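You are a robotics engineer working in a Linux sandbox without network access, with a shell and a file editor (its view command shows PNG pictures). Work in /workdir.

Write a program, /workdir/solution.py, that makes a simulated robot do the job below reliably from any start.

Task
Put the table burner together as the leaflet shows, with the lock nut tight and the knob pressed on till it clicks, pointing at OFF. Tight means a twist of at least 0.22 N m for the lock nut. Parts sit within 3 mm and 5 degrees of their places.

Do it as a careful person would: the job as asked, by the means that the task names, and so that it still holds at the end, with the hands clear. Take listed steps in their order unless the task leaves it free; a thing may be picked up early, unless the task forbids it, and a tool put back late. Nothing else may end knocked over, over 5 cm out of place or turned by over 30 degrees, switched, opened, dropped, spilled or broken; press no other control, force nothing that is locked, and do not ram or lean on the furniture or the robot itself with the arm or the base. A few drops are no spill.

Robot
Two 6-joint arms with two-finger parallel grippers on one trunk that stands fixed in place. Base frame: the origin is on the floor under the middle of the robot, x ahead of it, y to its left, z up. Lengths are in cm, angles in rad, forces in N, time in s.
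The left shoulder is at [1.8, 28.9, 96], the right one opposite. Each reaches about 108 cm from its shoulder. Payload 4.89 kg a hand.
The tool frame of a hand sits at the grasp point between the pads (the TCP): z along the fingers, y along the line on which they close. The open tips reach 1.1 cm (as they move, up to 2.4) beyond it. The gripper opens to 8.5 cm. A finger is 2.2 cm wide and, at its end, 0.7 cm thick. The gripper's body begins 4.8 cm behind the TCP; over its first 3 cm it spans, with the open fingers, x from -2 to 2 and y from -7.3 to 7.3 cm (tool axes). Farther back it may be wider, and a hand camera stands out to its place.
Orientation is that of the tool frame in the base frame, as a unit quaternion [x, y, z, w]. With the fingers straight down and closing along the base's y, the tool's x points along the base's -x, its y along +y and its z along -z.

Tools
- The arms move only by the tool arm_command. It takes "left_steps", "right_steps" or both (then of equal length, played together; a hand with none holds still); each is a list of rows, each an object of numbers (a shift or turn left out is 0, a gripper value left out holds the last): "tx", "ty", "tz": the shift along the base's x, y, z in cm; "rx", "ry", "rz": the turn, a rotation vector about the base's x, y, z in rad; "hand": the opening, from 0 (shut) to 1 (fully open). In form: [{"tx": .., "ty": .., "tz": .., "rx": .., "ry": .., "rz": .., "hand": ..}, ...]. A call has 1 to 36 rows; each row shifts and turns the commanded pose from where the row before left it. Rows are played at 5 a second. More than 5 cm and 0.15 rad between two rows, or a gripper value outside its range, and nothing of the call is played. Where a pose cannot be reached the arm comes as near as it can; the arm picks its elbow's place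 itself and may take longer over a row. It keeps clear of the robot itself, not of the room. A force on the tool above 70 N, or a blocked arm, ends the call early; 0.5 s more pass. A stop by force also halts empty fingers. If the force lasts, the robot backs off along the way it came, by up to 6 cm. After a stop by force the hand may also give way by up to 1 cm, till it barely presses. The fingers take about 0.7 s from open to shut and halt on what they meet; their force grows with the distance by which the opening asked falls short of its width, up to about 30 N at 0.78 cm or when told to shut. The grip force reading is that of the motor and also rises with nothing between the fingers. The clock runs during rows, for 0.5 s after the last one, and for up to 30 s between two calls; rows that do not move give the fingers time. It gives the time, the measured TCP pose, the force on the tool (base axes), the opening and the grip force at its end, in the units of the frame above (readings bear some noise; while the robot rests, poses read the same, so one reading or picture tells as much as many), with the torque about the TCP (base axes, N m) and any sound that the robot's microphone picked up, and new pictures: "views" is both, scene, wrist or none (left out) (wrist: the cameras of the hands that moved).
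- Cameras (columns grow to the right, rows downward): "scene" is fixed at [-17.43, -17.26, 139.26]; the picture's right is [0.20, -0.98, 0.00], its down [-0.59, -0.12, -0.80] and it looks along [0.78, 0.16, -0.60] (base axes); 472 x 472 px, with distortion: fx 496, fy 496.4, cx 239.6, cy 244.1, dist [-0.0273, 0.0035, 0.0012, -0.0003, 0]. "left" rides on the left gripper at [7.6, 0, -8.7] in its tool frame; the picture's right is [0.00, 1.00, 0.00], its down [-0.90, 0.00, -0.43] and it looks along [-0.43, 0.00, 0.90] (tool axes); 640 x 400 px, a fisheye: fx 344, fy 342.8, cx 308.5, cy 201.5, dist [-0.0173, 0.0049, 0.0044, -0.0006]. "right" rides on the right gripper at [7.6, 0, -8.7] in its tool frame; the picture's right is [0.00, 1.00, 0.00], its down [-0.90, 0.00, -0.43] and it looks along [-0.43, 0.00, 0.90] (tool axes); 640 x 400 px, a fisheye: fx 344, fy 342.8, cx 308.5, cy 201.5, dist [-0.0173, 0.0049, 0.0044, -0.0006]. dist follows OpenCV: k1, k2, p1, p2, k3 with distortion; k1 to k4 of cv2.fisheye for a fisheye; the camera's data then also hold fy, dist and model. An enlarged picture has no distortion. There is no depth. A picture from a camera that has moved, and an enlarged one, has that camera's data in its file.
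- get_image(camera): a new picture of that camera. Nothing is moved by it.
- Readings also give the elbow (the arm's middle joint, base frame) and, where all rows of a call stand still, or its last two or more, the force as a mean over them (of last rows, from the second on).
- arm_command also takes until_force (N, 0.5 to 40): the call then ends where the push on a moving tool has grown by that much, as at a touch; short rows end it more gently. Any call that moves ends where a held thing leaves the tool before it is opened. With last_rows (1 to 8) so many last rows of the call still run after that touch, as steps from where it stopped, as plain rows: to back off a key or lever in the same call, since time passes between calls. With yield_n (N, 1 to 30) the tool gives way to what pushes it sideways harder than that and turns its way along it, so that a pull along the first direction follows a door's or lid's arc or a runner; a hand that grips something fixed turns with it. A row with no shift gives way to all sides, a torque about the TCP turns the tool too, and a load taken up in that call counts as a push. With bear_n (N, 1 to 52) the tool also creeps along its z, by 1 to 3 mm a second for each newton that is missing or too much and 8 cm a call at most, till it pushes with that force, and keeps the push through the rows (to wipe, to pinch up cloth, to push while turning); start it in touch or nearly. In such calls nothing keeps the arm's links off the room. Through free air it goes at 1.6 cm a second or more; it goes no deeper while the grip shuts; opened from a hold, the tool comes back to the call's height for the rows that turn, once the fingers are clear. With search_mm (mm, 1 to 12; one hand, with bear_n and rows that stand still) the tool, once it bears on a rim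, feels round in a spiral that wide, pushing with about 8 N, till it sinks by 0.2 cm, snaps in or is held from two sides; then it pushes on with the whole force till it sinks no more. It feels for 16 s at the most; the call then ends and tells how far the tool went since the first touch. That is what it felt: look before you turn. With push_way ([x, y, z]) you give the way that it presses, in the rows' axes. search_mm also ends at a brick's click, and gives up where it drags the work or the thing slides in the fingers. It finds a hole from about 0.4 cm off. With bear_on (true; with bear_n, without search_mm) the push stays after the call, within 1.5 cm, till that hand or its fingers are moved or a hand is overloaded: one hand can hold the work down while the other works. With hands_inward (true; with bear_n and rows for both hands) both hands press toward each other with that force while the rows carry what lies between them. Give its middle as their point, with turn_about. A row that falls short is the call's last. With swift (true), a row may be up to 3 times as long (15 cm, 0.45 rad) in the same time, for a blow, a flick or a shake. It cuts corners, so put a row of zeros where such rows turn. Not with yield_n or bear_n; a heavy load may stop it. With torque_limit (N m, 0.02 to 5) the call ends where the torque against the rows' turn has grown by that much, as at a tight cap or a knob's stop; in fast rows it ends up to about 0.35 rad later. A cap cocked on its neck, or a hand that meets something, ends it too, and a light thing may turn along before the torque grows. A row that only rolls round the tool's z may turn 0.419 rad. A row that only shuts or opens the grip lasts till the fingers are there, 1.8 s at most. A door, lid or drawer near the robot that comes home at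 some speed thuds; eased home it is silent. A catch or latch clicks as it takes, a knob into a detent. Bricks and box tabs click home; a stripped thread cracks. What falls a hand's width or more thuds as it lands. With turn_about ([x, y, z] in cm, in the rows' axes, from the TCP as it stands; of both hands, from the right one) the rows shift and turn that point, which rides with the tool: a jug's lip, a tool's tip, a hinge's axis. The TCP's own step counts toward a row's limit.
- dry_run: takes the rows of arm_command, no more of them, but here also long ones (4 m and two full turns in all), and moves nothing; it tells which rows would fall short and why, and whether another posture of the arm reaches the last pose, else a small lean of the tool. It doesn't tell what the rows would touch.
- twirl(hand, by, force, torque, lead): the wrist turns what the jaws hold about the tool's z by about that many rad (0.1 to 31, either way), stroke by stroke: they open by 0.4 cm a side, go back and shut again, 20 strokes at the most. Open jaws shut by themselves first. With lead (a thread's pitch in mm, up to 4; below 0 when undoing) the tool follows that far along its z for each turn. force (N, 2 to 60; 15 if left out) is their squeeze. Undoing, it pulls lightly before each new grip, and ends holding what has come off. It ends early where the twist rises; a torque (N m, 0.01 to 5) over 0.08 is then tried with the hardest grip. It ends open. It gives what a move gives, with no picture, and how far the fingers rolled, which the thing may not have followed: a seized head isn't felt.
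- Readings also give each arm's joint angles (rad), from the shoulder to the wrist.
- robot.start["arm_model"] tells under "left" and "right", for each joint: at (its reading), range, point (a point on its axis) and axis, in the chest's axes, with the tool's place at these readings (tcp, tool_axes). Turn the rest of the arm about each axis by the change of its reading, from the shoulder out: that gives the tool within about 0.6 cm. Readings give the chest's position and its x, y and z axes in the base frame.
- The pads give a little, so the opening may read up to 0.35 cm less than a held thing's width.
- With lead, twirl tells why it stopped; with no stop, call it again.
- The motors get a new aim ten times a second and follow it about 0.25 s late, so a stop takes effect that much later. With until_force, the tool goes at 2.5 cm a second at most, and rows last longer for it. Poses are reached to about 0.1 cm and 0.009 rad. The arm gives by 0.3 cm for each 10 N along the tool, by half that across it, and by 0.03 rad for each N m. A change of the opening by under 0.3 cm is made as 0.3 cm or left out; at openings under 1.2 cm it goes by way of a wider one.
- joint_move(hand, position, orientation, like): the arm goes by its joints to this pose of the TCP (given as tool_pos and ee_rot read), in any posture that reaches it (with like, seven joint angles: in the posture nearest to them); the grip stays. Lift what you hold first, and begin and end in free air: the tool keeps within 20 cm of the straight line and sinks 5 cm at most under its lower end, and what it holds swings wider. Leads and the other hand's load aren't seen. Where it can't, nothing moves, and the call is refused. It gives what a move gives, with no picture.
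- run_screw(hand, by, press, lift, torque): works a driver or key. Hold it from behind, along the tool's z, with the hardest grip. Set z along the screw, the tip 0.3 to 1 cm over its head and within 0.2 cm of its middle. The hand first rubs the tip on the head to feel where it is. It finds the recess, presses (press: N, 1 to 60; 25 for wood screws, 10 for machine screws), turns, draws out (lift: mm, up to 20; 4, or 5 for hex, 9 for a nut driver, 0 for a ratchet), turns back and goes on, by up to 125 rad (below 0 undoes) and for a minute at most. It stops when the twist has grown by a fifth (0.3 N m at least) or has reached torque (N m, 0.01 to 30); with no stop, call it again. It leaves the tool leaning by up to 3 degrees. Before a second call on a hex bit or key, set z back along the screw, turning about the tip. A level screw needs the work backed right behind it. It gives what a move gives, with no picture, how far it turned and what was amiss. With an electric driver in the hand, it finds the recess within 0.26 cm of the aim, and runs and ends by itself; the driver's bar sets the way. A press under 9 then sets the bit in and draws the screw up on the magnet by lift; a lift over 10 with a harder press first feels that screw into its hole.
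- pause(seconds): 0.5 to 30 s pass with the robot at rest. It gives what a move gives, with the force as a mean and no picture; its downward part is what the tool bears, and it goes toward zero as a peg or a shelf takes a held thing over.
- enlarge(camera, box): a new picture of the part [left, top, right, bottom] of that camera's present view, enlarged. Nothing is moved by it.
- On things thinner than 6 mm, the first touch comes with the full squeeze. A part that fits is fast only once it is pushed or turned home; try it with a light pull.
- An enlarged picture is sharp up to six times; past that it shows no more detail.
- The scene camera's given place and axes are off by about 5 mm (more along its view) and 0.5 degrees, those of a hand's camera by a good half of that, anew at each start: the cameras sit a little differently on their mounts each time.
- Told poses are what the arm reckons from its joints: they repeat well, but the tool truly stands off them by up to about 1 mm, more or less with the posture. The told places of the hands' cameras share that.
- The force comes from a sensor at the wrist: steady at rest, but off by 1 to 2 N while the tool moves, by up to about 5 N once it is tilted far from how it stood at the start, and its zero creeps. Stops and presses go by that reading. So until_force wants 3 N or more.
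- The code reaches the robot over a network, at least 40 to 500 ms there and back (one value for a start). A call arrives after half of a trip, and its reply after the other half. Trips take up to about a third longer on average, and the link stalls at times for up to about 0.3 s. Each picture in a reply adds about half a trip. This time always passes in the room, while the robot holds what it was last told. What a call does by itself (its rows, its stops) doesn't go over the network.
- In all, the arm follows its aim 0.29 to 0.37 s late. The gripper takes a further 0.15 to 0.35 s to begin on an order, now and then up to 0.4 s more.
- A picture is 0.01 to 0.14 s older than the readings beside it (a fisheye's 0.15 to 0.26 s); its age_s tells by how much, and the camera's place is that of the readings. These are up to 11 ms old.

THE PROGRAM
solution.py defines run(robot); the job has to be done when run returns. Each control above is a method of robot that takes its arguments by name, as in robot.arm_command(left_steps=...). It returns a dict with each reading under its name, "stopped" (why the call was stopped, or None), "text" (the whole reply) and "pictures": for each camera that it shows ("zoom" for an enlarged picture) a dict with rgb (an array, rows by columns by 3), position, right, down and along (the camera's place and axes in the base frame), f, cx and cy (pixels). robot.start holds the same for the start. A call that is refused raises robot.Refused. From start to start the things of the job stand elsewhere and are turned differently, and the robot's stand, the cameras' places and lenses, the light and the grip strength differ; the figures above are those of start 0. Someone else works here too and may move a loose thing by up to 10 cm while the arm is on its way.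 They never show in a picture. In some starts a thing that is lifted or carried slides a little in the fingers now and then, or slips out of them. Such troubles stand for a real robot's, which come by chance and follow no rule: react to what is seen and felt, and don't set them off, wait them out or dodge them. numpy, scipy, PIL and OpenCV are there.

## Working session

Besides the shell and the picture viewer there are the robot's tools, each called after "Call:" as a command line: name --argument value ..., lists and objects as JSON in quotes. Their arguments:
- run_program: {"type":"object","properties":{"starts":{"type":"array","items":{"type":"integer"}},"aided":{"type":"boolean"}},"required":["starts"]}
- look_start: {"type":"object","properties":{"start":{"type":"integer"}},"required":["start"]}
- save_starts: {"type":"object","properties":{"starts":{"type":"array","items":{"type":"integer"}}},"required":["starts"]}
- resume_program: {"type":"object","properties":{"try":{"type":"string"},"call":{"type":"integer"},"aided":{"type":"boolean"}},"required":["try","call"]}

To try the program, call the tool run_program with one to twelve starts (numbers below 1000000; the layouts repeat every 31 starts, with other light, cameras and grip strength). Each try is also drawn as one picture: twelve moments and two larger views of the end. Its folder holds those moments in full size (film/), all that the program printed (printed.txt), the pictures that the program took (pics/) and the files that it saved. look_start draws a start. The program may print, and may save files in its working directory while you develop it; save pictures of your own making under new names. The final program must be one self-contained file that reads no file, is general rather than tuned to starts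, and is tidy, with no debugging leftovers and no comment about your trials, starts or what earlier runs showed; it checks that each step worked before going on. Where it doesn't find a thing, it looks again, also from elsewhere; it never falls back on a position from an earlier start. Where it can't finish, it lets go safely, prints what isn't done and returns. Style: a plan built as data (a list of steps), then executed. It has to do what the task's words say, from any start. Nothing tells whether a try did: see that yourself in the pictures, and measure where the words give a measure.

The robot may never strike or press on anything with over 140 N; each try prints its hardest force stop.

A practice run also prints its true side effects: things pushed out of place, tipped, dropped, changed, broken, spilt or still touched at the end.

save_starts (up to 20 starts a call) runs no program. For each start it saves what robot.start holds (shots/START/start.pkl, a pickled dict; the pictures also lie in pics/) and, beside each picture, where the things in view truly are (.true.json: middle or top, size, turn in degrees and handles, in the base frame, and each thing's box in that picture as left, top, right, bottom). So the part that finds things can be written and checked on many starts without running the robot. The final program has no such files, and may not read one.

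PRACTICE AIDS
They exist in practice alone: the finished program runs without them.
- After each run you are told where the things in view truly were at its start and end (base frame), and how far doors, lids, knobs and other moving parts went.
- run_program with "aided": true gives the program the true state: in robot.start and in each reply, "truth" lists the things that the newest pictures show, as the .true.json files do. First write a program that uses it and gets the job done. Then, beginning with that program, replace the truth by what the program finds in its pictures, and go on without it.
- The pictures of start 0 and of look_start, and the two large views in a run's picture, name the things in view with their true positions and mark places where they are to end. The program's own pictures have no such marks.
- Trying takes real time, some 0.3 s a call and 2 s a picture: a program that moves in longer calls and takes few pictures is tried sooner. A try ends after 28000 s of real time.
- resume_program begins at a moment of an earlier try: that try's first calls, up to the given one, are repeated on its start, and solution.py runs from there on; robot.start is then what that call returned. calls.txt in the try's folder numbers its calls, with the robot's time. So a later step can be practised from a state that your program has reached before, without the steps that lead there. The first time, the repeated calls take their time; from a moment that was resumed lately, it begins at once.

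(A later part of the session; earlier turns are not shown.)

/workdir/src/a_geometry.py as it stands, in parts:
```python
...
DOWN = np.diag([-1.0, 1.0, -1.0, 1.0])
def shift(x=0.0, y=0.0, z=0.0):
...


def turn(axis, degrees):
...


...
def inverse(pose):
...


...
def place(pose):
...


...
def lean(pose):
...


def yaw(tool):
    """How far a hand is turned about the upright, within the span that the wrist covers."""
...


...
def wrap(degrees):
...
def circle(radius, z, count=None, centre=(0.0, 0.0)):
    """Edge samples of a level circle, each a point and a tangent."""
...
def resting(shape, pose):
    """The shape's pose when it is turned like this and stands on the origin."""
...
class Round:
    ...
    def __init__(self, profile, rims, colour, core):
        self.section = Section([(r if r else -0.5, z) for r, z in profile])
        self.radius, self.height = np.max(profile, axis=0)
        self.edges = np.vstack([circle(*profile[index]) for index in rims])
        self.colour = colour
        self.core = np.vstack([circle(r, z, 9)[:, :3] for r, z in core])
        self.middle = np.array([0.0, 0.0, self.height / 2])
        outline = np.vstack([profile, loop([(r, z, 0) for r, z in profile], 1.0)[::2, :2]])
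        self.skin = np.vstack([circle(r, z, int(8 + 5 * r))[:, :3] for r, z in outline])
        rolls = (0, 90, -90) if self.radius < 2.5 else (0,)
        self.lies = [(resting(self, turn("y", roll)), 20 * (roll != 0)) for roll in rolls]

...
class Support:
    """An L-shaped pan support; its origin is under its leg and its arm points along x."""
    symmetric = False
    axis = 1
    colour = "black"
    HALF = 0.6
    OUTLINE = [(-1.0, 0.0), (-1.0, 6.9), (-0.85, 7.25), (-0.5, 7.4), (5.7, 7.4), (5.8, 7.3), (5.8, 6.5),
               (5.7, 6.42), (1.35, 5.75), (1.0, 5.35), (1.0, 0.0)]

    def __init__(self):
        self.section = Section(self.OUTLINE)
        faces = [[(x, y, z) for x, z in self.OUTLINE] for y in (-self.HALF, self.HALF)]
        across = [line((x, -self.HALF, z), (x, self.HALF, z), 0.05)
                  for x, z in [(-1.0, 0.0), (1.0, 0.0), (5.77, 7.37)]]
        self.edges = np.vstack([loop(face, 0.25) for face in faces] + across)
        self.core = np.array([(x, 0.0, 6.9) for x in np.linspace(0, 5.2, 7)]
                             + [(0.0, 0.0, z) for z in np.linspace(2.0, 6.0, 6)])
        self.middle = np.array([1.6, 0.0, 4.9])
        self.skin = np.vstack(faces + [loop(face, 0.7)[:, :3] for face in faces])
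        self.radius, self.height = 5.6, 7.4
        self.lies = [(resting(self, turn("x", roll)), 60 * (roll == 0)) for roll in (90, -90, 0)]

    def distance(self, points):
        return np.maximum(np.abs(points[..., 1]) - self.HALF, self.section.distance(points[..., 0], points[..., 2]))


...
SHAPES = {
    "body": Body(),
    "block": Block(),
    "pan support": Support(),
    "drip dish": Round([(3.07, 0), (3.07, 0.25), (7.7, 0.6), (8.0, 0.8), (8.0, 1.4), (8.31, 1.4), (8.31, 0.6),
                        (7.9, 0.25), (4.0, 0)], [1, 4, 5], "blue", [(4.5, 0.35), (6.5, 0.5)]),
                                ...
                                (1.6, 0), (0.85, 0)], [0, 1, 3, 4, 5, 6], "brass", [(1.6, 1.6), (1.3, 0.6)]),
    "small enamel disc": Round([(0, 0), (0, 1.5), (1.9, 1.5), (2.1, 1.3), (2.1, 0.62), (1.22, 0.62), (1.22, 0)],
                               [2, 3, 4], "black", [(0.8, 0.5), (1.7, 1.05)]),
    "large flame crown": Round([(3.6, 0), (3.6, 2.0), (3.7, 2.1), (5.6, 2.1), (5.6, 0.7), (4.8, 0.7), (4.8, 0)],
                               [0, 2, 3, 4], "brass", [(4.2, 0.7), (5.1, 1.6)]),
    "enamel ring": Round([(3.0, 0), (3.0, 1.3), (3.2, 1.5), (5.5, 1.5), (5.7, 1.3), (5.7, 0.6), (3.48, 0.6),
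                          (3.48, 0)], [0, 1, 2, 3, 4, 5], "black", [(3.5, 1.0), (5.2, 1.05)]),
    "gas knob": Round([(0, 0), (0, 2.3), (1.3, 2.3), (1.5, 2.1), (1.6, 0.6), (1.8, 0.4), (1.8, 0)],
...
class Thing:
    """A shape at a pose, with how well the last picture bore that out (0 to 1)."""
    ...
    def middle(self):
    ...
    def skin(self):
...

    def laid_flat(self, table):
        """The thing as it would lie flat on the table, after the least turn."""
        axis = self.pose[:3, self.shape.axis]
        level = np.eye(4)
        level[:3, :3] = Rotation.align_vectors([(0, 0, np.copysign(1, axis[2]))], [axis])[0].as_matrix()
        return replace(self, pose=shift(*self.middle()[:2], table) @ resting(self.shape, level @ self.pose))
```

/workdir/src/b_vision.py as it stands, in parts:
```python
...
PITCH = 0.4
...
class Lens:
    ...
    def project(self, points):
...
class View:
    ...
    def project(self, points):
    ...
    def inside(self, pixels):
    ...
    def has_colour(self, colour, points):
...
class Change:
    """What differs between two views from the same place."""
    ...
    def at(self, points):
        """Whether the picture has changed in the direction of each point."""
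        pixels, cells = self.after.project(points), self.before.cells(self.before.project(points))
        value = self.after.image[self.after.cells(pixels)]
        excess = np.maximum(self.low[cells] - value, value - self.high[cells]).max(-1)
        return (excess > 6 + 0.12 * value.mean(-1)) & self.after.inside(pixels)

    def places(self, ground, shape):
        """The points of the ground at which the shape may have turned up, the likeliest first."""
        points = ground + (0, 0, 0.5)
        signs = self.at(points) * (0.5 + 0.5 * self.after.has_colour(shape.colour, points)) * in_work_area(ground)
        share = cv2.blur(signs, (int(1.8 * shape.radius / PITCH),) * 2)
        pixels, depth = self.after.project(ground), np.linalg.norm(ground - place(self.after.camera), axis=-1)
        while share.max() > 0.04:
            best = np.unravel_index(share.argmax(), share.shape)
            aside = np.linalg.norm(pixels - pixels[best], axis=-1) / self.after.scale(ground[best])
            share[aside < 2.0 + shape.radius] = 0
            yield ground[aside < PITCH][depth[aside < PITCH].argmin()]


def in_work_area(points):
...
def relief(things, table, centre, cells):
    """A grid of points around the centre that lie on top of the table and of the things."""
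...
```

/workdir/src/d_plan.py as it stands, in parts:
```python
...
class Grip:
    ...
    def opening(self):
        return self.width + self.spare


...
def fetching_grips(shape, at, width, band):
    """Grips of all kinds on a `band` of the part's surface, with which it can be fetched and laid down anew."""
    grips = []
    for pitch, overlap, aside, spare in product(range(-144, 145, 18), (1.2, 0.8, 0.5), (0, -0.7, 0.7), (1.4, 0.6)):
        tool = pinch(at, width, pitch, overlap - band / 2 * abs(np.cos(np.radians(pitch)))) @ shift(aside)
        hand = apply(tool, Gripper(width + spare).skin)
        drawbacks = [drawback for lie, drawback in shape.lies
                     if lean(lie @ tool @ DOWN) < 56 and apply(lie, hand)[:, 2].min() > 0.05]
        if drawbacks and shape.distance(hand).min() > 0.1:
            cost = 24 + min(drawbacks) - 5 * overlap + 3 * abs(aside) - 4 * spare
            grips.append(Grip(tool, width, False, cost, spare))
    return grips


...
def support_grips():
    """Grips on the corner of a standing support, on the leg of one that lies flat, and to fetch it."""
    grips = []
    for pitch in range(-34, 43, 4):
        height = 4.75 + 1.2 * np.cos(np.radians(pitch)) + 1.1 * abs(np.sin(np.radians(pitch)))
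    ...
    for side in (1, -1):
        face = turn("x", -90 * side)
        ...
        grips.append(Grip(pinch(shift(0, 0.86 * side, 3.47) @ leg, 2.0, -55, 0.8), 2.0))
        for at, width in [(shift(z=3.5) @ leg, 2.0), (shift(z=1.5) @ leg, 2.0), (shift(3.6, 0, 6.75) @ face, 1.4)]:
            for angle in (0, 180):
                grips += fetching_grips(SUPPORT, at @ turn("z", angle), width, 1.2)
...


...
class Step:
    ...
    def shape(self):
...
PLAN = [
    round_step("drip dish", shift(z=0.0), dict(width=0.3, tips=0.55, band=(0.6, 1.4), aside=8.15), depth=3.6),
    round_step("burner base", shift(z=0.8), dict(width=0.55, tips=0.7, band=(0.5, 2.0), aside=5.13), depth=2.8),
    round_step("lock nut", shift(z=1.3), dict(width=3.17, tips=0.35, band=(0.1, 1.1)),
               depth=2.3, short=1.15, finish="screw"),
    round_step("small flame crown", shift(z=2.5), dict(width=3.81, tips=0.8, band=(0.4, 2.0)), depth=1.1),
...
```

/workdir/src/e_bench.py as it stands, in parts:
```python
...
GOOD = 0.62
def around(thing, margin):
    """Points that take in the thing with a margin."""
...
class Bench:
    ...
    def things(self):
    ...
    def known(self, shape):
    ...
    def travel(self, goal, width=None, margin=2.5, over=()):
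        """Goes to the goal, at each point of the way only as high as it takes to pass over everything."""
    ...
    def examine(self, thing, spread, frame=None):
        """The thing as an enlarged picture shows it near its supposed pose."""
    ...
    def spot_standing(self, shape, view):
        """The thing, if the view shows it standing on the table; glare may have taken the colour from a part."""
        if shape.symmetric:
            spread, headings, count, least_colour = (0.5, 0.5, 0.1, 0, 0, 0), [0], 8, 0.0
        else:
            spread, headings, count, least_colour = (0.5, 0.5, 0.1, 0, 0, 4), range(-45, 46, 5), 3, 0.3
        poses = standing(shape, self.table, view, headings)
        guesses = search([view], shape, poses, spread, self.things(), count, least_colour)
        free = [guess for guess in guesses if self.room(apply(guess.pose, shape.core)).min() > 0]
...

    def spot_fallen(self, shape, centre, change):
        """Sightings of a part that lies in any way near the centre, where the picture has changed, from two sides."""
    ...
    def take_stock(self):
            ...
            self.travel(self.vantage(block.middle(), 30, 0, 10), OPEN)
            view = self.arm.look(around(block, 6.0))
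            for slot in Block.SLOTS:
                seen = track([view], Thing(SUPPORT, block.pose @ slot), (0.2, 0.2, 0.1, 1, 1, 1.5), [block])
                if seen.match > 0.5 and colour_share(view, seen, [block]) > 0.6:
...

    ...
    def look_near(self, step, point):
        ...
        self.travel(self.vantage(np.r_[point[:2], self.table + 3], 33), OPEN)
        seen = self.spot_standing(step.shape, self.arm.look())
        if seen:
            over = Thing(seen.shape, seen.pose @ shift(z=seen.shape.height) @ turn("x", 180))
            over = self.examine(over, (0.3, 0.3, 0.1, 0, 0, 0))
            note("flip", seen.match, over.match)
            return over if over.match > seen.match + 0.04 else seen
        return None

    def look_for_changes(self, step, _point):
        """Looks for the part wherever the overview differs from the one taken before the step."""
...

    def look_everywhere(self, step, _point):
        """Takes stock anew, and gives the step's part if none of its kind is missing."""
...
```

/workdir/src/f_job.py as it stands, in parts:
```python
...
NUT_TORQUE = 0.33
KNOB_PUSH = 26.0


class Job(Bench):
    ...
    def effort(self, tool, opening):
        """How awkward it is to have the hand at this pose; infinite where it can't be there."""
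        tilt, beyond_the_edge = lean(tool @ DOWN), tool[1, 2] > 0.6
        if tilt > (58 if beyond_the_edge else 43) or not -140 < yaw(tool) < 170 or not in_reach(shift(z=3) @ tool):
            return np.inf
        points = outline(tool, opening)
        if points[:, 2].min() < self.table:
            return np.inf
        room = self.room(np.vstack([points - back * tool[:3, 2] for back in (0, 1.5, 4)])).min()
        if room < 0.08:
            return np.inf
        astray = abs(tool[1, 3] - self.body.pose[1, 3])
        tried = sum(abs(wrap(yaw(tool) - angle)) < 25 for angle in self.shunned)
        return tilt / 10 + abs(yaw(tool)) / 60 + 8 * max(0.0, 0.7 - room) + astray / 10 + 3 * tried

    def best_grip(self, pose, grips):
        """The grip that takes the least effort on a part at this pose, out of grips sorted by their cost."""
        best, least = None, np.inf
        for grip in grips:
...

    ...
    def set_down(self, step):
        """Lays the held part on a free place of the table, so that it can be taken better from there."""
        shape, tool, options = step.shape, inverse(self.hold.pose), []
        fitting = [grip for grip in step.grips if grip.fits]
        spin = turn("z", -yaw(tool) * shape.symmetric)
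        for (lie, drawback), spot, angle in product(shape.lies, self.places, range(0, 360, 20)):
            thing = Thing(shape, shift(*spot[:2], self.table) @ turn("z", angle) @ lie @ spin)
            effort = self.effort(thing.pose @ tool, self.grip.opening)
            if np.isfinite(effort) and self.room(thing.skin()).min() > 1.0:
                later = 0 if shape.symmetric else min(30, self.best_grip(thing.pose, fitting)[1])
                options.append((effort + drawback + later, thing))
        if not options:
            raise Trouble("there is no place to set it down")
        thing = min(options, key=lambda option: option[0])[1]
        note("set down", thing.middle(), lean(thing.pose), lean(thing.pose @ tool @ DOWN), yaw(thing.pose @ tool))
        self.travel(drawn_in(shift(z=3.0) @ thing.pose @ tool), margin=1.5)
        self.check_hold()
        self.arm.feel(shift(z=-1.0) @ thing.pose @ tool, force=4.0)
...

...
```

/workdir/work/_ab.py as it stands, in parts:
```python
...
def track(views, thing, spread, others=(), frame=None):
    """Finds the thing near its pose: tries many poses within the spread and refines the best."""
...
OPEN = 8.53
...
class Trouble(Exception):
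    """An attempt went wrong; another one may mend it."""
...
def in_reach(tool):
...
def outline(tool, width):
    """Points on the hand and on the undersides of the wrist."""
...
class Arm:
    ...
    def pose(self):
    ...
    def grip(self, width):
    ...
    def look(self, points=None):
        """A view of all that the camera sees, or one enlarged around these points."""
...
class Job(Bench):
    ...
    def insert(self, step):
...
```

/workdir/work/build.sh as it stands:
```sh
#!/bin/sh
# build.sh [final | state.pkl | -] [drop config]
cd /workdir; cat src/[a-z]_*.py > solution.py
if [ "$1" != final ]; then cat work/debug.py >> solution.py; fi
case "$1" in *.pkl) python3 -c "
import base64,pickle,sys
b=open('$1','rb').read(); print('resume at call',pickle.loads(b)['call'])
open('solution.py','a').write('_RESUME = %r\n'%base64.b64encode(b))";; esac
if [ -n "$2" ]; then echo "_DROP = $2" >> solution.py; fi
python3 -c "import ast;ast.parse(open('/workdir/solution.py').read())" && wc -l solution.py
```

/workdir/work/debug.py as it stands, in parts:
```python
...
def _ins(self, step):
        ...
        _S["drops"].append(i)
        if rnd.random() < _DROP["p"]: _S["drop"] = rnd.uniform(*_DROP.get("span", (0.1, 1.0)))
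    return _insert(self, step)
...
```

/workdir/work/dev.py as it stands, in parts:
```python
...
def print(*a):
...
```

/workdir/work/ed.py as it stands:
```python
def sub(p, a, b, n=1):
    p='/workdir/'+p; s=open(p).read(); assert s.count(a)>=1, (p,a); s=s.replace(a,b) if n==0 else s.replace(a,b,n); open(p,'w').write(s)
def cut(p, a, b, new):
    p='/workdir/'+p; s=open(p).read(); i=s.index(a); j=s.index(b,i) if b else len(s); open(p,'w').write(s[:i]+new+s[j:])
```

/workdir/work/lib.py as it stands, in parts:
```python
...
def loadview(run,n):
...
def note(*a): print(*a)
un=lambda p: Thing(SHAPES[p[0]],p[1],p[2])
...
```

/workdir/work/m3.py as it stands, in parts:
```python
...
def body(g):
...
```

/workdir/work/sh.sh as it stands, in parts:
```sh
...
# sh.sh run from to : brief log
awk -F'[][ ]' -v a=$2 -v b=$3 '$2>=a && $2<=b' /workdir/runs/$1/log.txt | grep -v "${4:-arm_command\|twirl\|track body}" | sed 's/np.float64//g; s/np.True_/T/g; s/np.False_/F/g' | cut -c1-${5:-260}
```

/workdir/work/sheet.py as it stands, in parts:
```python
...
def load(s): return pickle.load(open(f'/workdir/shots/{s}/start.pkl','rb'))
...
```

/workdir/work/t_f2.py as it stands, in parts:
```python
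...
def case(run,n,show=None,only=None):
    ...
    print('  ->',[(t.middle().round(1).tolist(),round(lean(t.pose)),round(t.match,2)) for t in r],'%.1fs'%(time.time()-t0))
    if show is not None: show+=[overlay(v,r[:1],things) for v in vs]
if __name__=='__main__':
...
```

View /workdir/work/a.png

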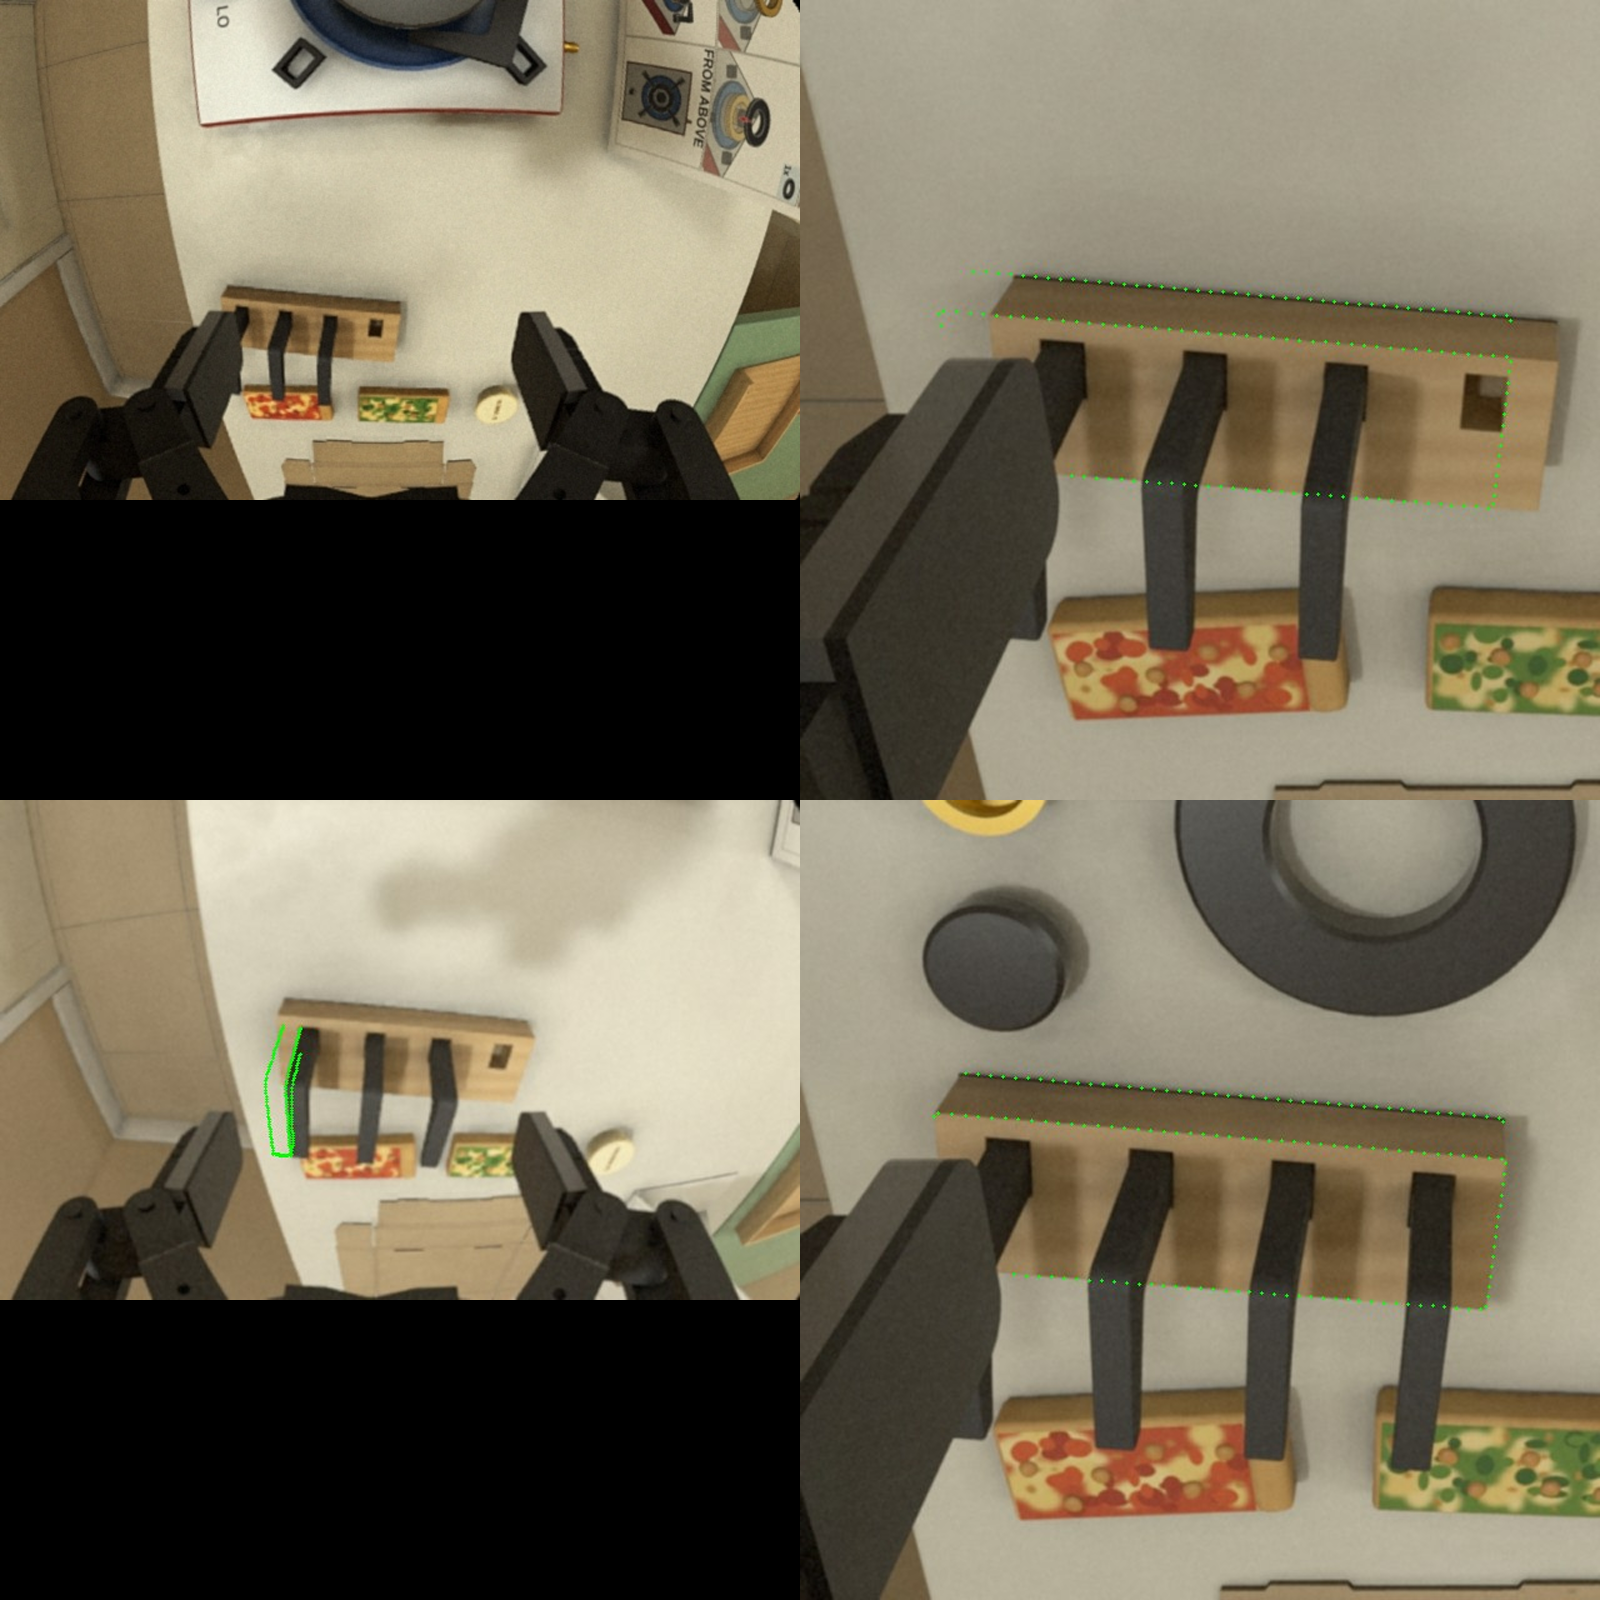

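```bash
cd /workdir && python3 - <<'E'
import sys; sys.path.insert(0,'work')
from ed import *
p='src/a_geometry.py'
sub(p,'''(2.1, 0.62), (1.22, 0.62), (1.22, 0)],
                               [2, 3, 4], "black"''','''(2.1, 0.62), (1.22, 0.62), (1.22, 0)],
                               [2, 3, 4, 6], "black"''')
sub(p,'[0, 2, 3, 4], "brass"','[0, 2, 3, 4, 6], "brass"')
sub(p,'[0, 1, 2, 3, 4, 5], "black"','[0, 1, 2, 3, 4, 5, 7], "black"')
p='src/e_bench.py'
sub(p,'''            view = self.arm.look(around(block, 6.0))
''','''            view = self.arm.look(around(block, 6.0))
            block.pose = track([view], block, (0.2, 2.0, 0.05, 0, 0, 1)).pose
''')
sub(p,'spread, headings, count, least_colour = (0.5, 0.5, 0.1, 0, 0, 0), [0], 8, 0.0','spread, headings, least_colour = (0.5, 0.5, 0.1, 0, 0, 0), [0], 0.0')
sub(p,'spread, headings, count, least_colour = (0.5, 0.5, 0.1, 0, 0, 4), range(-45, 46, 5), 3, 0.3','spread, headings, least_colour = (0.5, 0.5, 0.1, 0, 0, 4), range(-45, 46, 5), 0.3')
sub(p,'self.things(), count, least_colour','self.things(), 8, least_colour')
E
python3 work/t_f2.py 020_start5:190 020_start5:208 020_start20:219 020_start9:314 020_start1:265 020_start9:151 020_start20:91 | sed 's/np.True_/T/g; s/np.False_/F/g' | cut -c1-330
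python3 - <<'E'
import sys; sys.path.insert(0,'/workdir/work')
from lib import *
R=pickle.load(open('/workdir/runs/020_start1/dbg/tracks.pkl','rb'))
for n in (536,398,458,490):
    b=[un(r[4]) for r in R if r[0]==n][0]; v=loadview('020_start1',n+2); t=track([v],b,(0.2,2.0,0.05,0,0,1)); print(b.middle(),t.middle(),t.match)
R=pickle.load(open('/workdir/runs/020_start20/dbg/tracks.pkl','rb'))
for r in R:
    if 247<r[0]<256: print(r[0],r[4][0],place(r[4][1]),lean(r[4][1]),r[4][2])
v=loadview('020_start20',249); S=SHAPES['small enamel disc']
for P in (shift(34,2.8,74),shift(34,2.8,75.5)@turn('x',180)): t=track([v],Thing(S,P),(.3,.3,.1,0,0,0)); print(t.middle(),t.match)
E
```

```text
## 020_start5 190 small enamel disc places [[64.1, -7.4, 80.5], [78.9, -20.6, 74.0], [62.5, -11.4, 81.4], [62.9, -4.2, 82.8]]
  truth [([64.5, -7.4, 81.8], 41)]
fallen [([64.4, -7.4, 81.8], 41, 0.87, T, [1.0, 0.9]), ([64.2, -7.3, 82.1], 139, 0.61, T, [1.0, 0.9]), ([64.4, -7.4, 81.8], 41, 0.87, T, [1.0, 0.9]), ([64.4, -7.4, 81.8], 41, 0.87, T, [1.0, 1.0]), ([64.1, -7.3, 82.3], 8, 0.44, T, [1.0, 1.0])]
  -> [([64.4, -7.4, 81.8], 41, 0.87), ([64.4, -7.4, 81.8], 41, 0.87), ([64.4, -7.4, 81.8], 41, 0.87), ([64.2, -7.3, 82.1], 139, 0.61)] 6.8s
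## 020_start5 208 small enamel disc places [[64.1, -7.4, 80.5], [78.9, -20.6, 74.0], [61.3, -10.6, 80.5], [62.9, -4.2, 82.8]]
  truth [([64.5, -7.4, 81.7], 41)]
fallen [([64.5, -7.4, 81.8], 41, 0.86, T, [1.0, 1.0]), ([64.5, -7.4, 81.8], 41, 0.86, T, [1.0, 1.0]), ([64.5, -7.4, 81.8], 41, 0.86, T, [1.0, 0.9]), ([64.2, -7.3, 82.1], 139, 0.61, T, [1.0, 1.0]), ([64.4, -7.4, 81.7], 12, 0.46, T, [1.0, 1.0])]
  -> [([64.5, -7.4, 81.8], 41, 0.86), ([64.5, -7.4, 81.8], 41, 0.86), ([64.5, -7.4, 81.8], 41, 0.86), ([64.2, -7.3, 82.1], 139, 0.61)] 7.9s
## 020_start20 219 small enamel disc places [[62.2, -7.7, 80.5], [79.0, -21.3, 74.0], [65.0, -4.5, 81.4], [88.6, 15.1, 74.0]]
  truth [([62.3, -6.9, 82.2], 26)]
fallen [([62.3, -6.9, 82.2], 26, 0.85, T, [0.8, 0.2]), ([62.3, -6.9, 82.2], 26, 0.86, T, [0.9, 0.3]), ([62.5, -7.0, 82.6], 155, 0.65, T, [0.9, 0.3]), ([62.3, -6.9, 82.2], 26, 0.84, T, [0.9, 0.2]), ([62.3, -6.9, 82.2], 26, 0.85, T, [0.7, 0.3])]
  -> [([62.3, -6.9, 82.2], 26, 0.86), ([62.3, -6.9, 82.2], 26, 0.85), ([62.3, -6.9, 82.2], 26, 0.85), ([62.3, -6.9, 82.2], 26, 0.84), ([62.5, -7.0, 82.6], 155, 0.65)] 7.6s
## 020_start9 314 small enamel disc places [[76.7, -17.1, 74.1], [80.7, -22.3, 74.1], [79.5, -14.3, 75.6], [73.1, -14.7, 74.1]]
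  truth [([77.2, -17.2, 75.5], 155)]
fallen [([77.3, -17.2, 75.5], 156, 0.76, T, [1.0, 0.5]), ([77.4, -16.9, 74.9], 32, 0.56, T, [1.0, 0.5]), ([77.3, -17.0, 75.1], 25, 0.71, T, [1.0, 0.6]), ([77.3, -17.2, 75.4], 138, 0.53, T, [1.0, 0.6]), ([77.3, -17.2, 75.5], 156, 0.75, T, [0.9, 0.5])]
  -> [([77.3, -17.2, 75.5], 156, 0.76), ([77.3, -17.2, 75.5], 156, 0.75), ([77.3, -17.0, 75.1], 25, 0.71)] 6.1s
## 020_start1 265 enamel ring places [[73.7, -6.2, 74.0], [76.1, -13.8, 74.0], [70.9, 1.0, 74.0], [82.5, -8.2, 74.0]]
  truth [([72.8, -6.2, 77.0], 31)]
fallen [([72.8, -6.2, 77.1], 31, 0.84, T, [0.9, 0.9]), ([72.8, -6.2, 77.1], 31, 0.83, T, [1.0, 0.9]), ([72.7, -6.2, 76.9], 149, 0.6, T, [0.9, 0.9]), ([72.7, -6.2, 76.9], 149, 0.6, T, [0.9, 0.9]), ([73.0, -6.2, 77.4], 149, 0.57, T, [1.0, 0.9])]
  -> [([72.8, -6.2, 77.1], 31, 0.84), ([72.8, -6.2, 77.1], 31, 0.83), ([72.7, -6.2, 76.9], 149, 0.6), ([72.7, -6.2, 76.9], 149, 0.6)] 11.1s
## 020_start9 151 lock nut places [[43.5, -12.7, 74.1], [40.7, -14.3, 74.1], [41.1, -9.9, 74.1], [45.5, -14.3, 80.0]]
  truth [([43.1, -12.7, 75.6], 90)]
fallen [([43.2, -12.7, 75.7], 89, 0.81, T, [1.0, 1.0]), ([43.2, -12.7, 75.7], 90, 0.83, T, [1.0, 1.0]), ([44.2, -12.3, 76.1], 62, 0.68, T, [0.8, 0.3]), ([43.6, -12.7, 75.3], 122, 0.49, T, [0.9, 0.6]), ([43.4, -12.3, 75.4], 88, 0.49, T, [0.8, 0.7])]
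  -> [([43.2, -12.7, 75.7], 90, 0.83), ([43.2, -12.7, 75.7], 89, 0.81), ([44.2, -12.3, 76.1], 62, 0.68)] 6.0s
## 020_start20 91 burner base places [[29.8, -16.5, 74.0], [43.8, -4.9, 74.0], [45.8, 0.3, 80.0], [49.4, -5.7, 81.4]]
  truth [([44.2, -5.3, 79.2], 65)]
fallen [([34.4, -17.8, 78.9], 116, 0.14, T, [0.9, 0.9]), ([33.3, -17.3, 80.1], 93, 0.17, F, [1.0, 1.0])]
  -> [] 5.2s
[ 88.93 -14.69  75.15] [ 89.01 -13.21  75.14] 0.9592970435273995
[ 88.92 -14.7   75.14] [ 89.03 -13.17  75.13] 0.9623458632170765
[ 88.94 -14.68  75.15] [ 89.04 -13.2   75.13] 0.9591662412576174
[ 88.94 -14.68  75.14] [ 89.02 -13.2   75.12] 0.9681978662590509
249 small enamel disc [33.83  2.73 73.96] 0.0 0.35719257611471605
253 small enamel disc [33.95  2.77 73.71] 0.0 0.47711036095408543
254 small enamel disc [53.36 17.55 74.01] 0.0 0.30648579417561306
[34.    2.79 74.31] 0.5697646792337412
[34.01  2.79 74.69] 0.7207215512755095
```

```bash
cd /workdir && python3 - <<'E'
import sys; sys.path.insert(0,'work')
from ed import *
p='src/a_geometry.py'
sub(p,'''(2.1, 0.62), (1.22, 0.62), (1.22, 0)],
                               [2, 3, 4, 6], "black"''','''(2.1, 0.62), (1.22, 0.62), (1.22, 0.1),
                                (1.13, 0)], [2, 3, 4, 7], "black"''')
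p='src/b_vision.py'
sub(p,'"""Whether the picture has changed in the direction of each point."""','"""Whether the picture has changed in the direction of each point, or does not show it."""')
sub(p,'return (excess > 6 + 0.12 * value.mean(-1)) & self.after.inside(pixels)','return (excess > 6 + 0.12 * value.mean(-1)) | ~self.after.inside(pixels)')
cut(p,'        points = ground + (0, 0, 0.5)','        while share.max() > 0.04','''        points = ground + (0, 0, 0.5)
        pixels, depth = self.after.project(points), np.linalg.norm(points - place(self.after.camera), axis=-1)
        changed = self.at(points) & self.after.inside(pixels) & in_work_area(points)
        signs = changed * (0.5 + 0.5 * self.after.has_colour(shape.colour, points))
        share = cv2.blur(signs, (int(1.8 * shape.radius / PITCH),) * 2)
''')
p='src/e_bench.py'
cut(p,'    def look_for_changes','    def look_everywhere','''    def look_for_changes(self, step, point):
        """Looks for the part wherever the overview differs from the one taken before the step, and at the point."""
        self.travel(self.earlier.hand.pose, OPEN)
        change, sightings = Change(self.earlier, self.arm.look()), []
        ground = relief(self.things(), self.table, place(self.body.pose), 110)
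        centres = list(islice(change.places(ground, step.shape), 4))
        if point is not None:
            centres.append(relief(self.things(), self.table, point, 0)[0, 0])
        for centre in centres:
            note("change at", centre)
            sightings += self.spot_fallen(step.shape, centre, change)
            if any(seen.match > GOOD + 0.08 for seen in sightings):
                break
        return max(sightings, key=lambda seen: seen.match, default=None)

''')
p='src/d_plan.py'
sub(p,'range(-144, 145, 18)','range(-150, 151, 15)')
sub(p,'lean(lie @ tool @ DOWN) < 56 and','lean(lie @ tool @ DOWN) < 46 and')
sub(p,'''        for at, width in [(shift(z=3.5) @ leg, 2.0), (shift(z=1.5) @ leg, 2.0), (shift(3.6, 0, 6.75) @ face, 1.4)]:
''','''        for at, width in [(shift(z=3.5) @ leg, 2.0), (shift(z=1.2) @ leg, 2.0), (shift(3.6, 0, 6.75) @ face, 1.4),
                          (shift(0.4, 0, 3.7) @ face, 7.4), (shift(2.4, 0, 6.7) @ leg, 6.8)]:
''')
sub(p,'        return self.width + self.spare','        return min(self.width + self.spare, OPEN)')
p='src/f_job.py'
cut(p,'        tilt, beyond_the_edge =','    def best_grip','''        tilt, beyond_the_edge = lean(tool @ DOWN), tool[1, 2] > 0.6
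        if tilt > (58 if beyond_the_edge else 48) or not -140 < yaw(tool) < 170 or not in_reach(shift(z=3) @ tool):
            return np.inf
        points = outline(tool, opening)
        if points[:, 2].min() < self.table:
            return np.inf
        room = self.room(np.vstack([points - back * tool[:3, 2] for back in (0, 1.5, 4)])).min()
        if room < -0.15:
            return np.inf
        cramped = 8 * max(0.0, 0.7 - room) + 50 * (room < 0.08)
        middle = self.body.pose[1, 3]
        astray = abs(tool[1, 3] - middle) / 10 + 2 * max(0.0, points[:, 1].max() - middle - LEAFLET_SIDE)
        tried = sum(abs(wrap(yaw(tool) - angle)) < 25 for angle in self.shunned)
        return tilt / 10 + abs(yaw(tool)) / 60 + cramped + astray + 3 * tried

''')
sub(p,'KNOB_PUSH = 26.0\n','KNOB_PUSH = 26.0\nLEAFLET_SIDE = 24.0\n')
cut(p,'        shape, tool, options = step.shape','        note("set down"','''        shape, tool, options = step.shape, inverse(self.hold.pose), []
        spin = turn("z", -yaw(tool) * shape.symmetric)
        for (lie, drawback), spot, angle in product(shape.lies, self.places, range(0, 360, 20)):
            thing = Thing(shape, shift(*spot[:2], self.table) @ turn("z", angle) @ lie @ spin)
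            effort = self.effort(thing.pose @ tool, self.grip.opening)
            if np.isfinite(effort) and self.room(thing.skin()).min() > 1.0:
                options.append((effort + drawback, thing))
        thing, least = None, np.inf
        for effort, option in sorted(options, key=lambda option: option[0])[:24]:
            if effort < least:
                effort += self.best_grip(option.pose, step.grips)[1]
                thing, least = (option, effort) if effort < least else (thing, least)
        if not thing:
            raise Trouble("there is no place to set it down")
''')
E
cat > work/t_g.py <<'E'
import sys,time; t0=time.time(); sys.path.insert(0,'/workdir/work')
from lib import *
print('import',time.time()-t0,[len(s.grips) for s in PLAN])
def job(run,i):
    st=pickle.load(open(f'/workdir/runs/{run}/dbg/state{i:02d}.pkl','rb')); j=Job.__new__(Job)
    j.body=un(st['body']); j.loose=[un(v) for v in st['loose']]; j.places=st['places']; j.done=list(PLAN[:i]); j.hold=None; j.shunned=[]
    k=j.known(PLAN[i].shape)[0]; j.loose=[t for t in j.loose if t is not k]; j.first=k
    return j
class Stop(Exception): pass
def chain(j,step,thing,log=True):
    """simulate pick/set_down chain"""
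    out=[]
    for n in range(5):
        t0=time.time(); g,e=j.best_grip(thing.pose,step.grips)
        if not g: out.append('NO GRIP'); return out,None
        T=thing.pose@g.tool; out.append('grip(w%.1f fits %d cost %.0f eff %.0f tilt %.0f yaw %.0f %.1fs)'%(g.width,g.fits,g.cost,e,lean(T@DOWN),yaw(T),time.time()-t0))
        if g.fits: return out,n
        j.grip=g; j.hold=Thing(step.shape,inverse(g.tool)); got=[]
        def trav(goal,**k): got.append(shift(z=-3)@goal@j.hold.pose); raise Stop
        j.travel=trav; t0=time.time()
        try: j.set_down(step)
        except Stop: thing=Thing(step.shape,got[0]); out.append('down(%s lean %.0f %.1fs)'%(thing.middle().round(),lean(thing.pose),time.time()-t0))
        except Trouble as e: out.append(str(e)); return out,None
        finally: j.hold=None
    return out,None
import lib; lib.note=lambda *a:None
if __name__=='__main__':
  for run,i in [('020_start5',2),('020_start5',3),('020_start5',4),('020_start9',7),('020_start9',5),('020_start9',6),('020_start9',1),('020_start9',0),('020_start9',9)]:
    j=job(run,i); step=PLAN[i]
    for roll,ang in [(90,0),(90,70),(180,0),(-90,200)]:
        if step.shape.radius>3 and step.shape.symmetric and roll!=180: continue
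        th=Thing(step.shape,shift(*(j.first.middle()[:2] if step.shape.symmetric else (76,-5)),j.table)@resting(step.shape,turn('z',ang)@turn('x',roll)))
        o,n=chain(j,step,th); print(step.part,roll,ang,n,' '.join(o))
E
python3 work/t_g.py
```

```text
import 2.6825973987579346 [384, 2400, 6696, 8160, 7728, 4224, 2784, 8208, 2598, 2598, 2598, 2598]
lock nut 90 0 2 grip(w3.2 fits 0 cost 32 eff 35 tilt 0 yaw 90 0.2s) down([30.  6. 76.] lean 90 1.4s) grip(w3.2 fits 0 cost 16 eff 22 tilt 45 yaw 0 0.0s) down([ 28. -16.  75.] lean 0 0.4s) grip(w3.2 fits 1 cost 0 eff 1 tilt 0 yaw 0 0.0s)
lock nut 90 70 2 grip(w3.2 fits 0 cost 32 eff 34 tilt 0 yaw -20 0.1s) down([ 28. -16.  76.] lean 90 1.6s) grip(w3.2 fits 0 cost 16 eff 22 tilt 45 yaw 0 0.0s) down([30.  6. 75.] lean 0 0.4s) grip(w3.2 fits 1 cost 0 eff 1 tilt 0 yaw 0 0.0s)
lock nut 180 0 2 grip(w3.2 fits 0 cost 36 eff 42 tilt 45 yaw 0 0.3s) down([30.  6. 76.] lean 90 1.6s) grip(w3.2 fits 0 cost 16 eff 22 tilt 45 yaw 0 0.0s) down([ 28. -16.  75.] lean 0 0.5s) grip(w3.2 fits 1 cost 0 eff 1 tilt 0 yaw 0 0.0s)
lock nut -90 200 2 grip(w3.2 fits 0 cost 32 eff 34 tilt 0 yaw -70 0.1s) down([ 28. -16.  76.] lean 90 1.4s) grip(w3.2 fits 0 cost 16 eff 22 tilt 45 yaw 0 0.0s) down([30.  6. 75.] lean 0 0.3s) grip(w3.2 fits 1 cost 0 eff 1 tilt 0 yaw 0 0.0s)
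small flame crown 90 0 1 grip(w3.8 fits 0 cost 12 eff 24 tilt 45 yaw 90 0.1s) down([ 28. -16.  75.] lean 0 0.4s) grip(w3.8 fits 1 cost 0 eff 1 tilt 0 yaw 0 0.0s)
small flame crown 90 70 1 grip(w3.8 fits 0 cost 12 eff 19 tilt 45 yaw -20 0.1s) down([30.  6. 75.] lean 0 0.3s) grip(w3.8 fits 1 cost 0 eff 1 tilt 0 yaw 0 0.0s)
small flame crown 180 0 2 grip(w3.8 fits 0 cost 34 eff 41 tilt 45 yaw 0 0.6s) down([30.  6. 76.] lean 90 2.3s) grip(w3.8 fits 0 cost 12 eff 18 tilt 45 yaw 0 0.1s) down([30.  6. 75.] lean 0 0.3s) grip(w3.8 fits 1 cost 0 eff 1 tilt 0 yaw 0 0.0s)
small flame crown -90 200 1 grip(w3.8 fits 0 cost 14 eff 22 tilt 47 yaw -70 0.1s) down([30.  6. 75.] lean 0 0.4s) grip(w3.8 fits 1 cost 0 eff 1 tilt 0 yaw 0 0.0s)
small enamel disc 90 0 1 grip(w4.2 fits 0 cost 15 eff 22 tilt 45 yaw 90 0.1s) down([ 28. -16.  75.] lean 0 0.5s) grip(w4.2 fits 1 cost 0 eff 1 tilt 0 yaw 0 0.0s)
small enamel disc 90 70 2 grip(w4.2 fits 0 cost 32 eff 34 tilt 0 yaw -20 0.1s) down([ 28. -16.  76.] lean 90 2.4s) grip(w4.2 fits 0 cost 15 eff 20 tilt 45 yaw 0 0.0s) down([30.  6. 75.] lean 0 0.3s) grip(w4.2 fits 1 cost 0 eff 1 tilt 0 yaw 0 0.0s)
small enamel disc 180 0 2 grip(w4.2 fits 0 cost 36 eff 43 tilt 45 yaw -45 0.3s) down([30.  6. 76.] lean 90 2.6s) grip(w4.2 fits 0 cost 15 eff 20 tilt 45 yaw 0 0.0s) down([30.  6. 75.] lean 0 0.4s) grip(w4.2 fits 1 cost 0 eff 1 tilt 0 yaw 0 0.0s)
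small enamel disc -90 200 1 grip(w4.2 fits 0 cost 15 eff 22 tilt 45 yaw -70 0.1s) down([30.  6. 75.] lean 0 0.4s) grip(w4.2 fits 1 cost 0 eff 1 tilt 0 yaw 0 0.0s)
gas knob 90 0 1 grip(w3.2 fits 0 cost 12 eff 20 tilt 45 yaw 90 0.1s) down([31.  1. 75.] lean 0 0.2s) grip(w3.2 fits 1 cost 0 eff 1 tilt 0 yaw 0 0.0s)
gas knob 90 70 2 grip(w3.2 fits 0 cost 32 eff 34 tilt 0 yaw -20 0.2s) down([31.  1. 76.] lean 90 2.0s) grip(w3.2 fits 0 cost 12 eff 18 tilt 45 yaw 0 0.0s) down([31.  1. 75.] lean 0 0.2s) grip(w3.2 fits 1 cost 0 eff 1 tilt 0 yaw 0 0.0s)
gas knob 180 0 2 grip(w3.2 fits 0 cost 34 eff 41 tilt 45 yaw -30 0.6s) down([31.  1. 76.] lean 90 2.7s) grip(w3.2 fits 0 cost 12 eff 18 tilt 45 yaw 0 0.0s) down([ 77. -10.  75.] lean 0 0.3s) grip(w3.2 fits 1 cost 0 eff 1 tilt 0 yaw 20 0.0s)
gas knob -90 200 1 grip(w3.2 fits 0 cost 12 eff 22 tilt 45 yaw -70 0.1s) down([31.  1. 75.] lean 0 0.2s) grip(w3.2 fits 1 cost 0 eff 1 tilt 0 yaw 0 0.0s)
large flame crown 180 0 None NO GRIP
enamel ring 180 0 None NO GRIP
burner base 180 0 None NO GRIP
drip dish 180 0 None NO GRIP
pan support 90 0 1 grip(w7.4 fits 0 cost 12 eff 13 tilt 0 yaw 0 0.0s) down([ 77. -10.  75.] lean 90 0.5s) grip(w2.0 fits 1 cost 0 eff 7 tilt 55 yaw -70 0.0s)
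pan support 90 70 1 grip(w6.8 fits 0 cost 12 eff 13 tilt 0 yaw -20 0.0s) down([31.  1. 75.] lean 90 0.5s) grip(w2.0 fits 1 cost 0 eff 7 tilt 55 yaw -50 0.0s)
pan support 180 0 1 grip(w2.0 fits 0 cost 16 eff 23 tilt 45 yaw -90 0.1s) down([31.  1. 75.] lean 90 0.5s) grip(w2.0 fits 1 cost 0 eff 7 tilt 55 yaw -50 0.0s)
pan support -90 200 0 grip(w2.0 fits 1 cost 0 eff 7 tilt 55 yaw -70 0.0s)
```

```bash
cd /workdir && python3 - <<'E'
import sys; sys.path.insert(0,'work')
from ed import *
p='src/d_plan.py'
sub(p,'cost = 24 + min(drawbacks) - 5 * overlap + 3 * abs(aside) - 4 * spare','cost = 23 + min(drawbacks) - 5 * overlap + 3 * abs(aside) - 4 * spare + width / 3')
p='src/a_geometry.py'
sub(p,'''        self.edges = np.vstack([circle(*profile[index]) for index in rims])
''','''        self.reversible = {(r, round(self.height - z, 2)) for r, z in profile} == set(profile)
        self.edges = np.vstack([circle(*profile[index]) for index in rims])
''')
sub(p,'''    symmetric = False
    axis = 1
''','''    symmetric = reversible = False
    axis = 1
''')
sub(p,'''    def laid_flat(self, table):''','''    def turned_over(self):
        return replace(self, pose=self.pose @ shift(z=self.shape.height) @ turn("x", 180))

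    def laid_flat(self, table):''')
p='src/e_bench.py'
cut(p,'        seen = self.spot_standing(step.shape, self.arm.look())','    def look_for_changes','''        seen = self.spot_standing(step.shape, self.arm.look())
        if seen and not seen.shape.reversible:
            over = self.examine(seen.turned_over(), (0.3, 0.3, 0.1, 0, 0, 0))
            note("flip", seen.match, over.match)
            return over if over.match > seen.match + 0.04 else seen
        return seen

''')
sub(p,'''        return max(sightings, key=lambda seen: seen.match, default=None)
''','''        seen = max(sightings, key=lambda seen: seen.match, default=None)
        return seen.turned_over() if seen and step.shape.reversible and lean(seen.pose) > 90 else seen
''')
E
sed -i 's/    if show is not None: show+=\[overlay(v,r\[:1\],things) for v in vs\]/&\n    return r/' work/t_f2.py
python3 - <<'E'
import sys; sys.path.insert(0,'/workdir/work')
from t_g import *
import t_f2
print([k for k,v in SHAPES.items() if getattr(v,'reversible',0)])
r=t_f2.case('020_start1',368); j=job('020_start1',8); print(chain(j,PLAN[8],r[0]))
t_f2.case('020_start9',314); t_f2.case('020_start5',190)
E
```

```text
import 2.3584144115448 [384, 2400, 6696, 8160, 7728, 4224, 2784, 8208, 2598, 2598, 2598, 2598]
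['lock nut']
## 020_start1 368 pan support places [[59.7, -1.0, 85.1], [91.7, -9.0, 76.4], [88.5, -2.6, 74.0], [65.7, 5.0, 80.0]]
  truth [([89.8, -19.9, 78.1], 3), ([90.2, -15.5, 78.1], 3), ([90.6, -11.1, 78.1], 3), ([60.1, 0.0, 81.7], 86)]
  -> [([61.5, 0.5, 81.8], 87, 0.79), ([61.5, 0.5, 81.8], 86, 0.79), ([60.8, 0.3, 83.8], 76, 0.61), ([61.1, 0.8, 82.2], 67, 0.57)] 23.8s
(['grip(w7.4 fits 0 cost 14 eff 21 tilt 6 yaw 76 1.0s)', 'down([77. -8. 75.] lean 90 0.3s)', 'grip(w2.0 fits 1 cost 0 eff 7 tilt 55 yaw -90 0.0s)'], 1)
## 020_start9 314 small enamel disc places [[76.7, -17.1, 74.1], [80.7, -22.3, 74.1], [79.5, -14.3, 75.6], [73.1, -14.7, 74.1]]
  truth [([77.2, -17.2, 75.5], 155)]
  -> [([77.3, -17.2, 75.5], 155, 0.85), ([77.3, -17.0, 75.1], 25, 0.71), ([77.3, -17.0, 75.2], 164, 0.6)] 6.4s
## 020_start5 190 small enamel disc places [[64.5, -7.4, 80.5], [78.9, -20.6, 74.0], [62.5, -11.4, 81.4], [62.9, -4.2, 82.8]]
  truth [([64.5, -7.4, 81.8], 41)]
  -> [([64.4, -7.4, 81.8], 41, 0.88), ([64.4, -7.4, 81.8], 41, 0.88), ([64.4, -7.4, 81.8], 41, 0.87), ([64.2, -7.3, 82.1], 139, 0.61)] 4.9s
```

```bash
cd /workdir && sed -i 's/if rnd.random() < _DROP\["p"\]:/if rnd.random() < (_DROP["p"] if i < 8 else _DROP.get("ps", _DROP["p"])):/' work/debug.py && work/build.sh - "dict(steps=range(12),p=0.4,ps=0.75,times=1,span=(0.15,1.0))"
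```

```text
1704 solution.py
```

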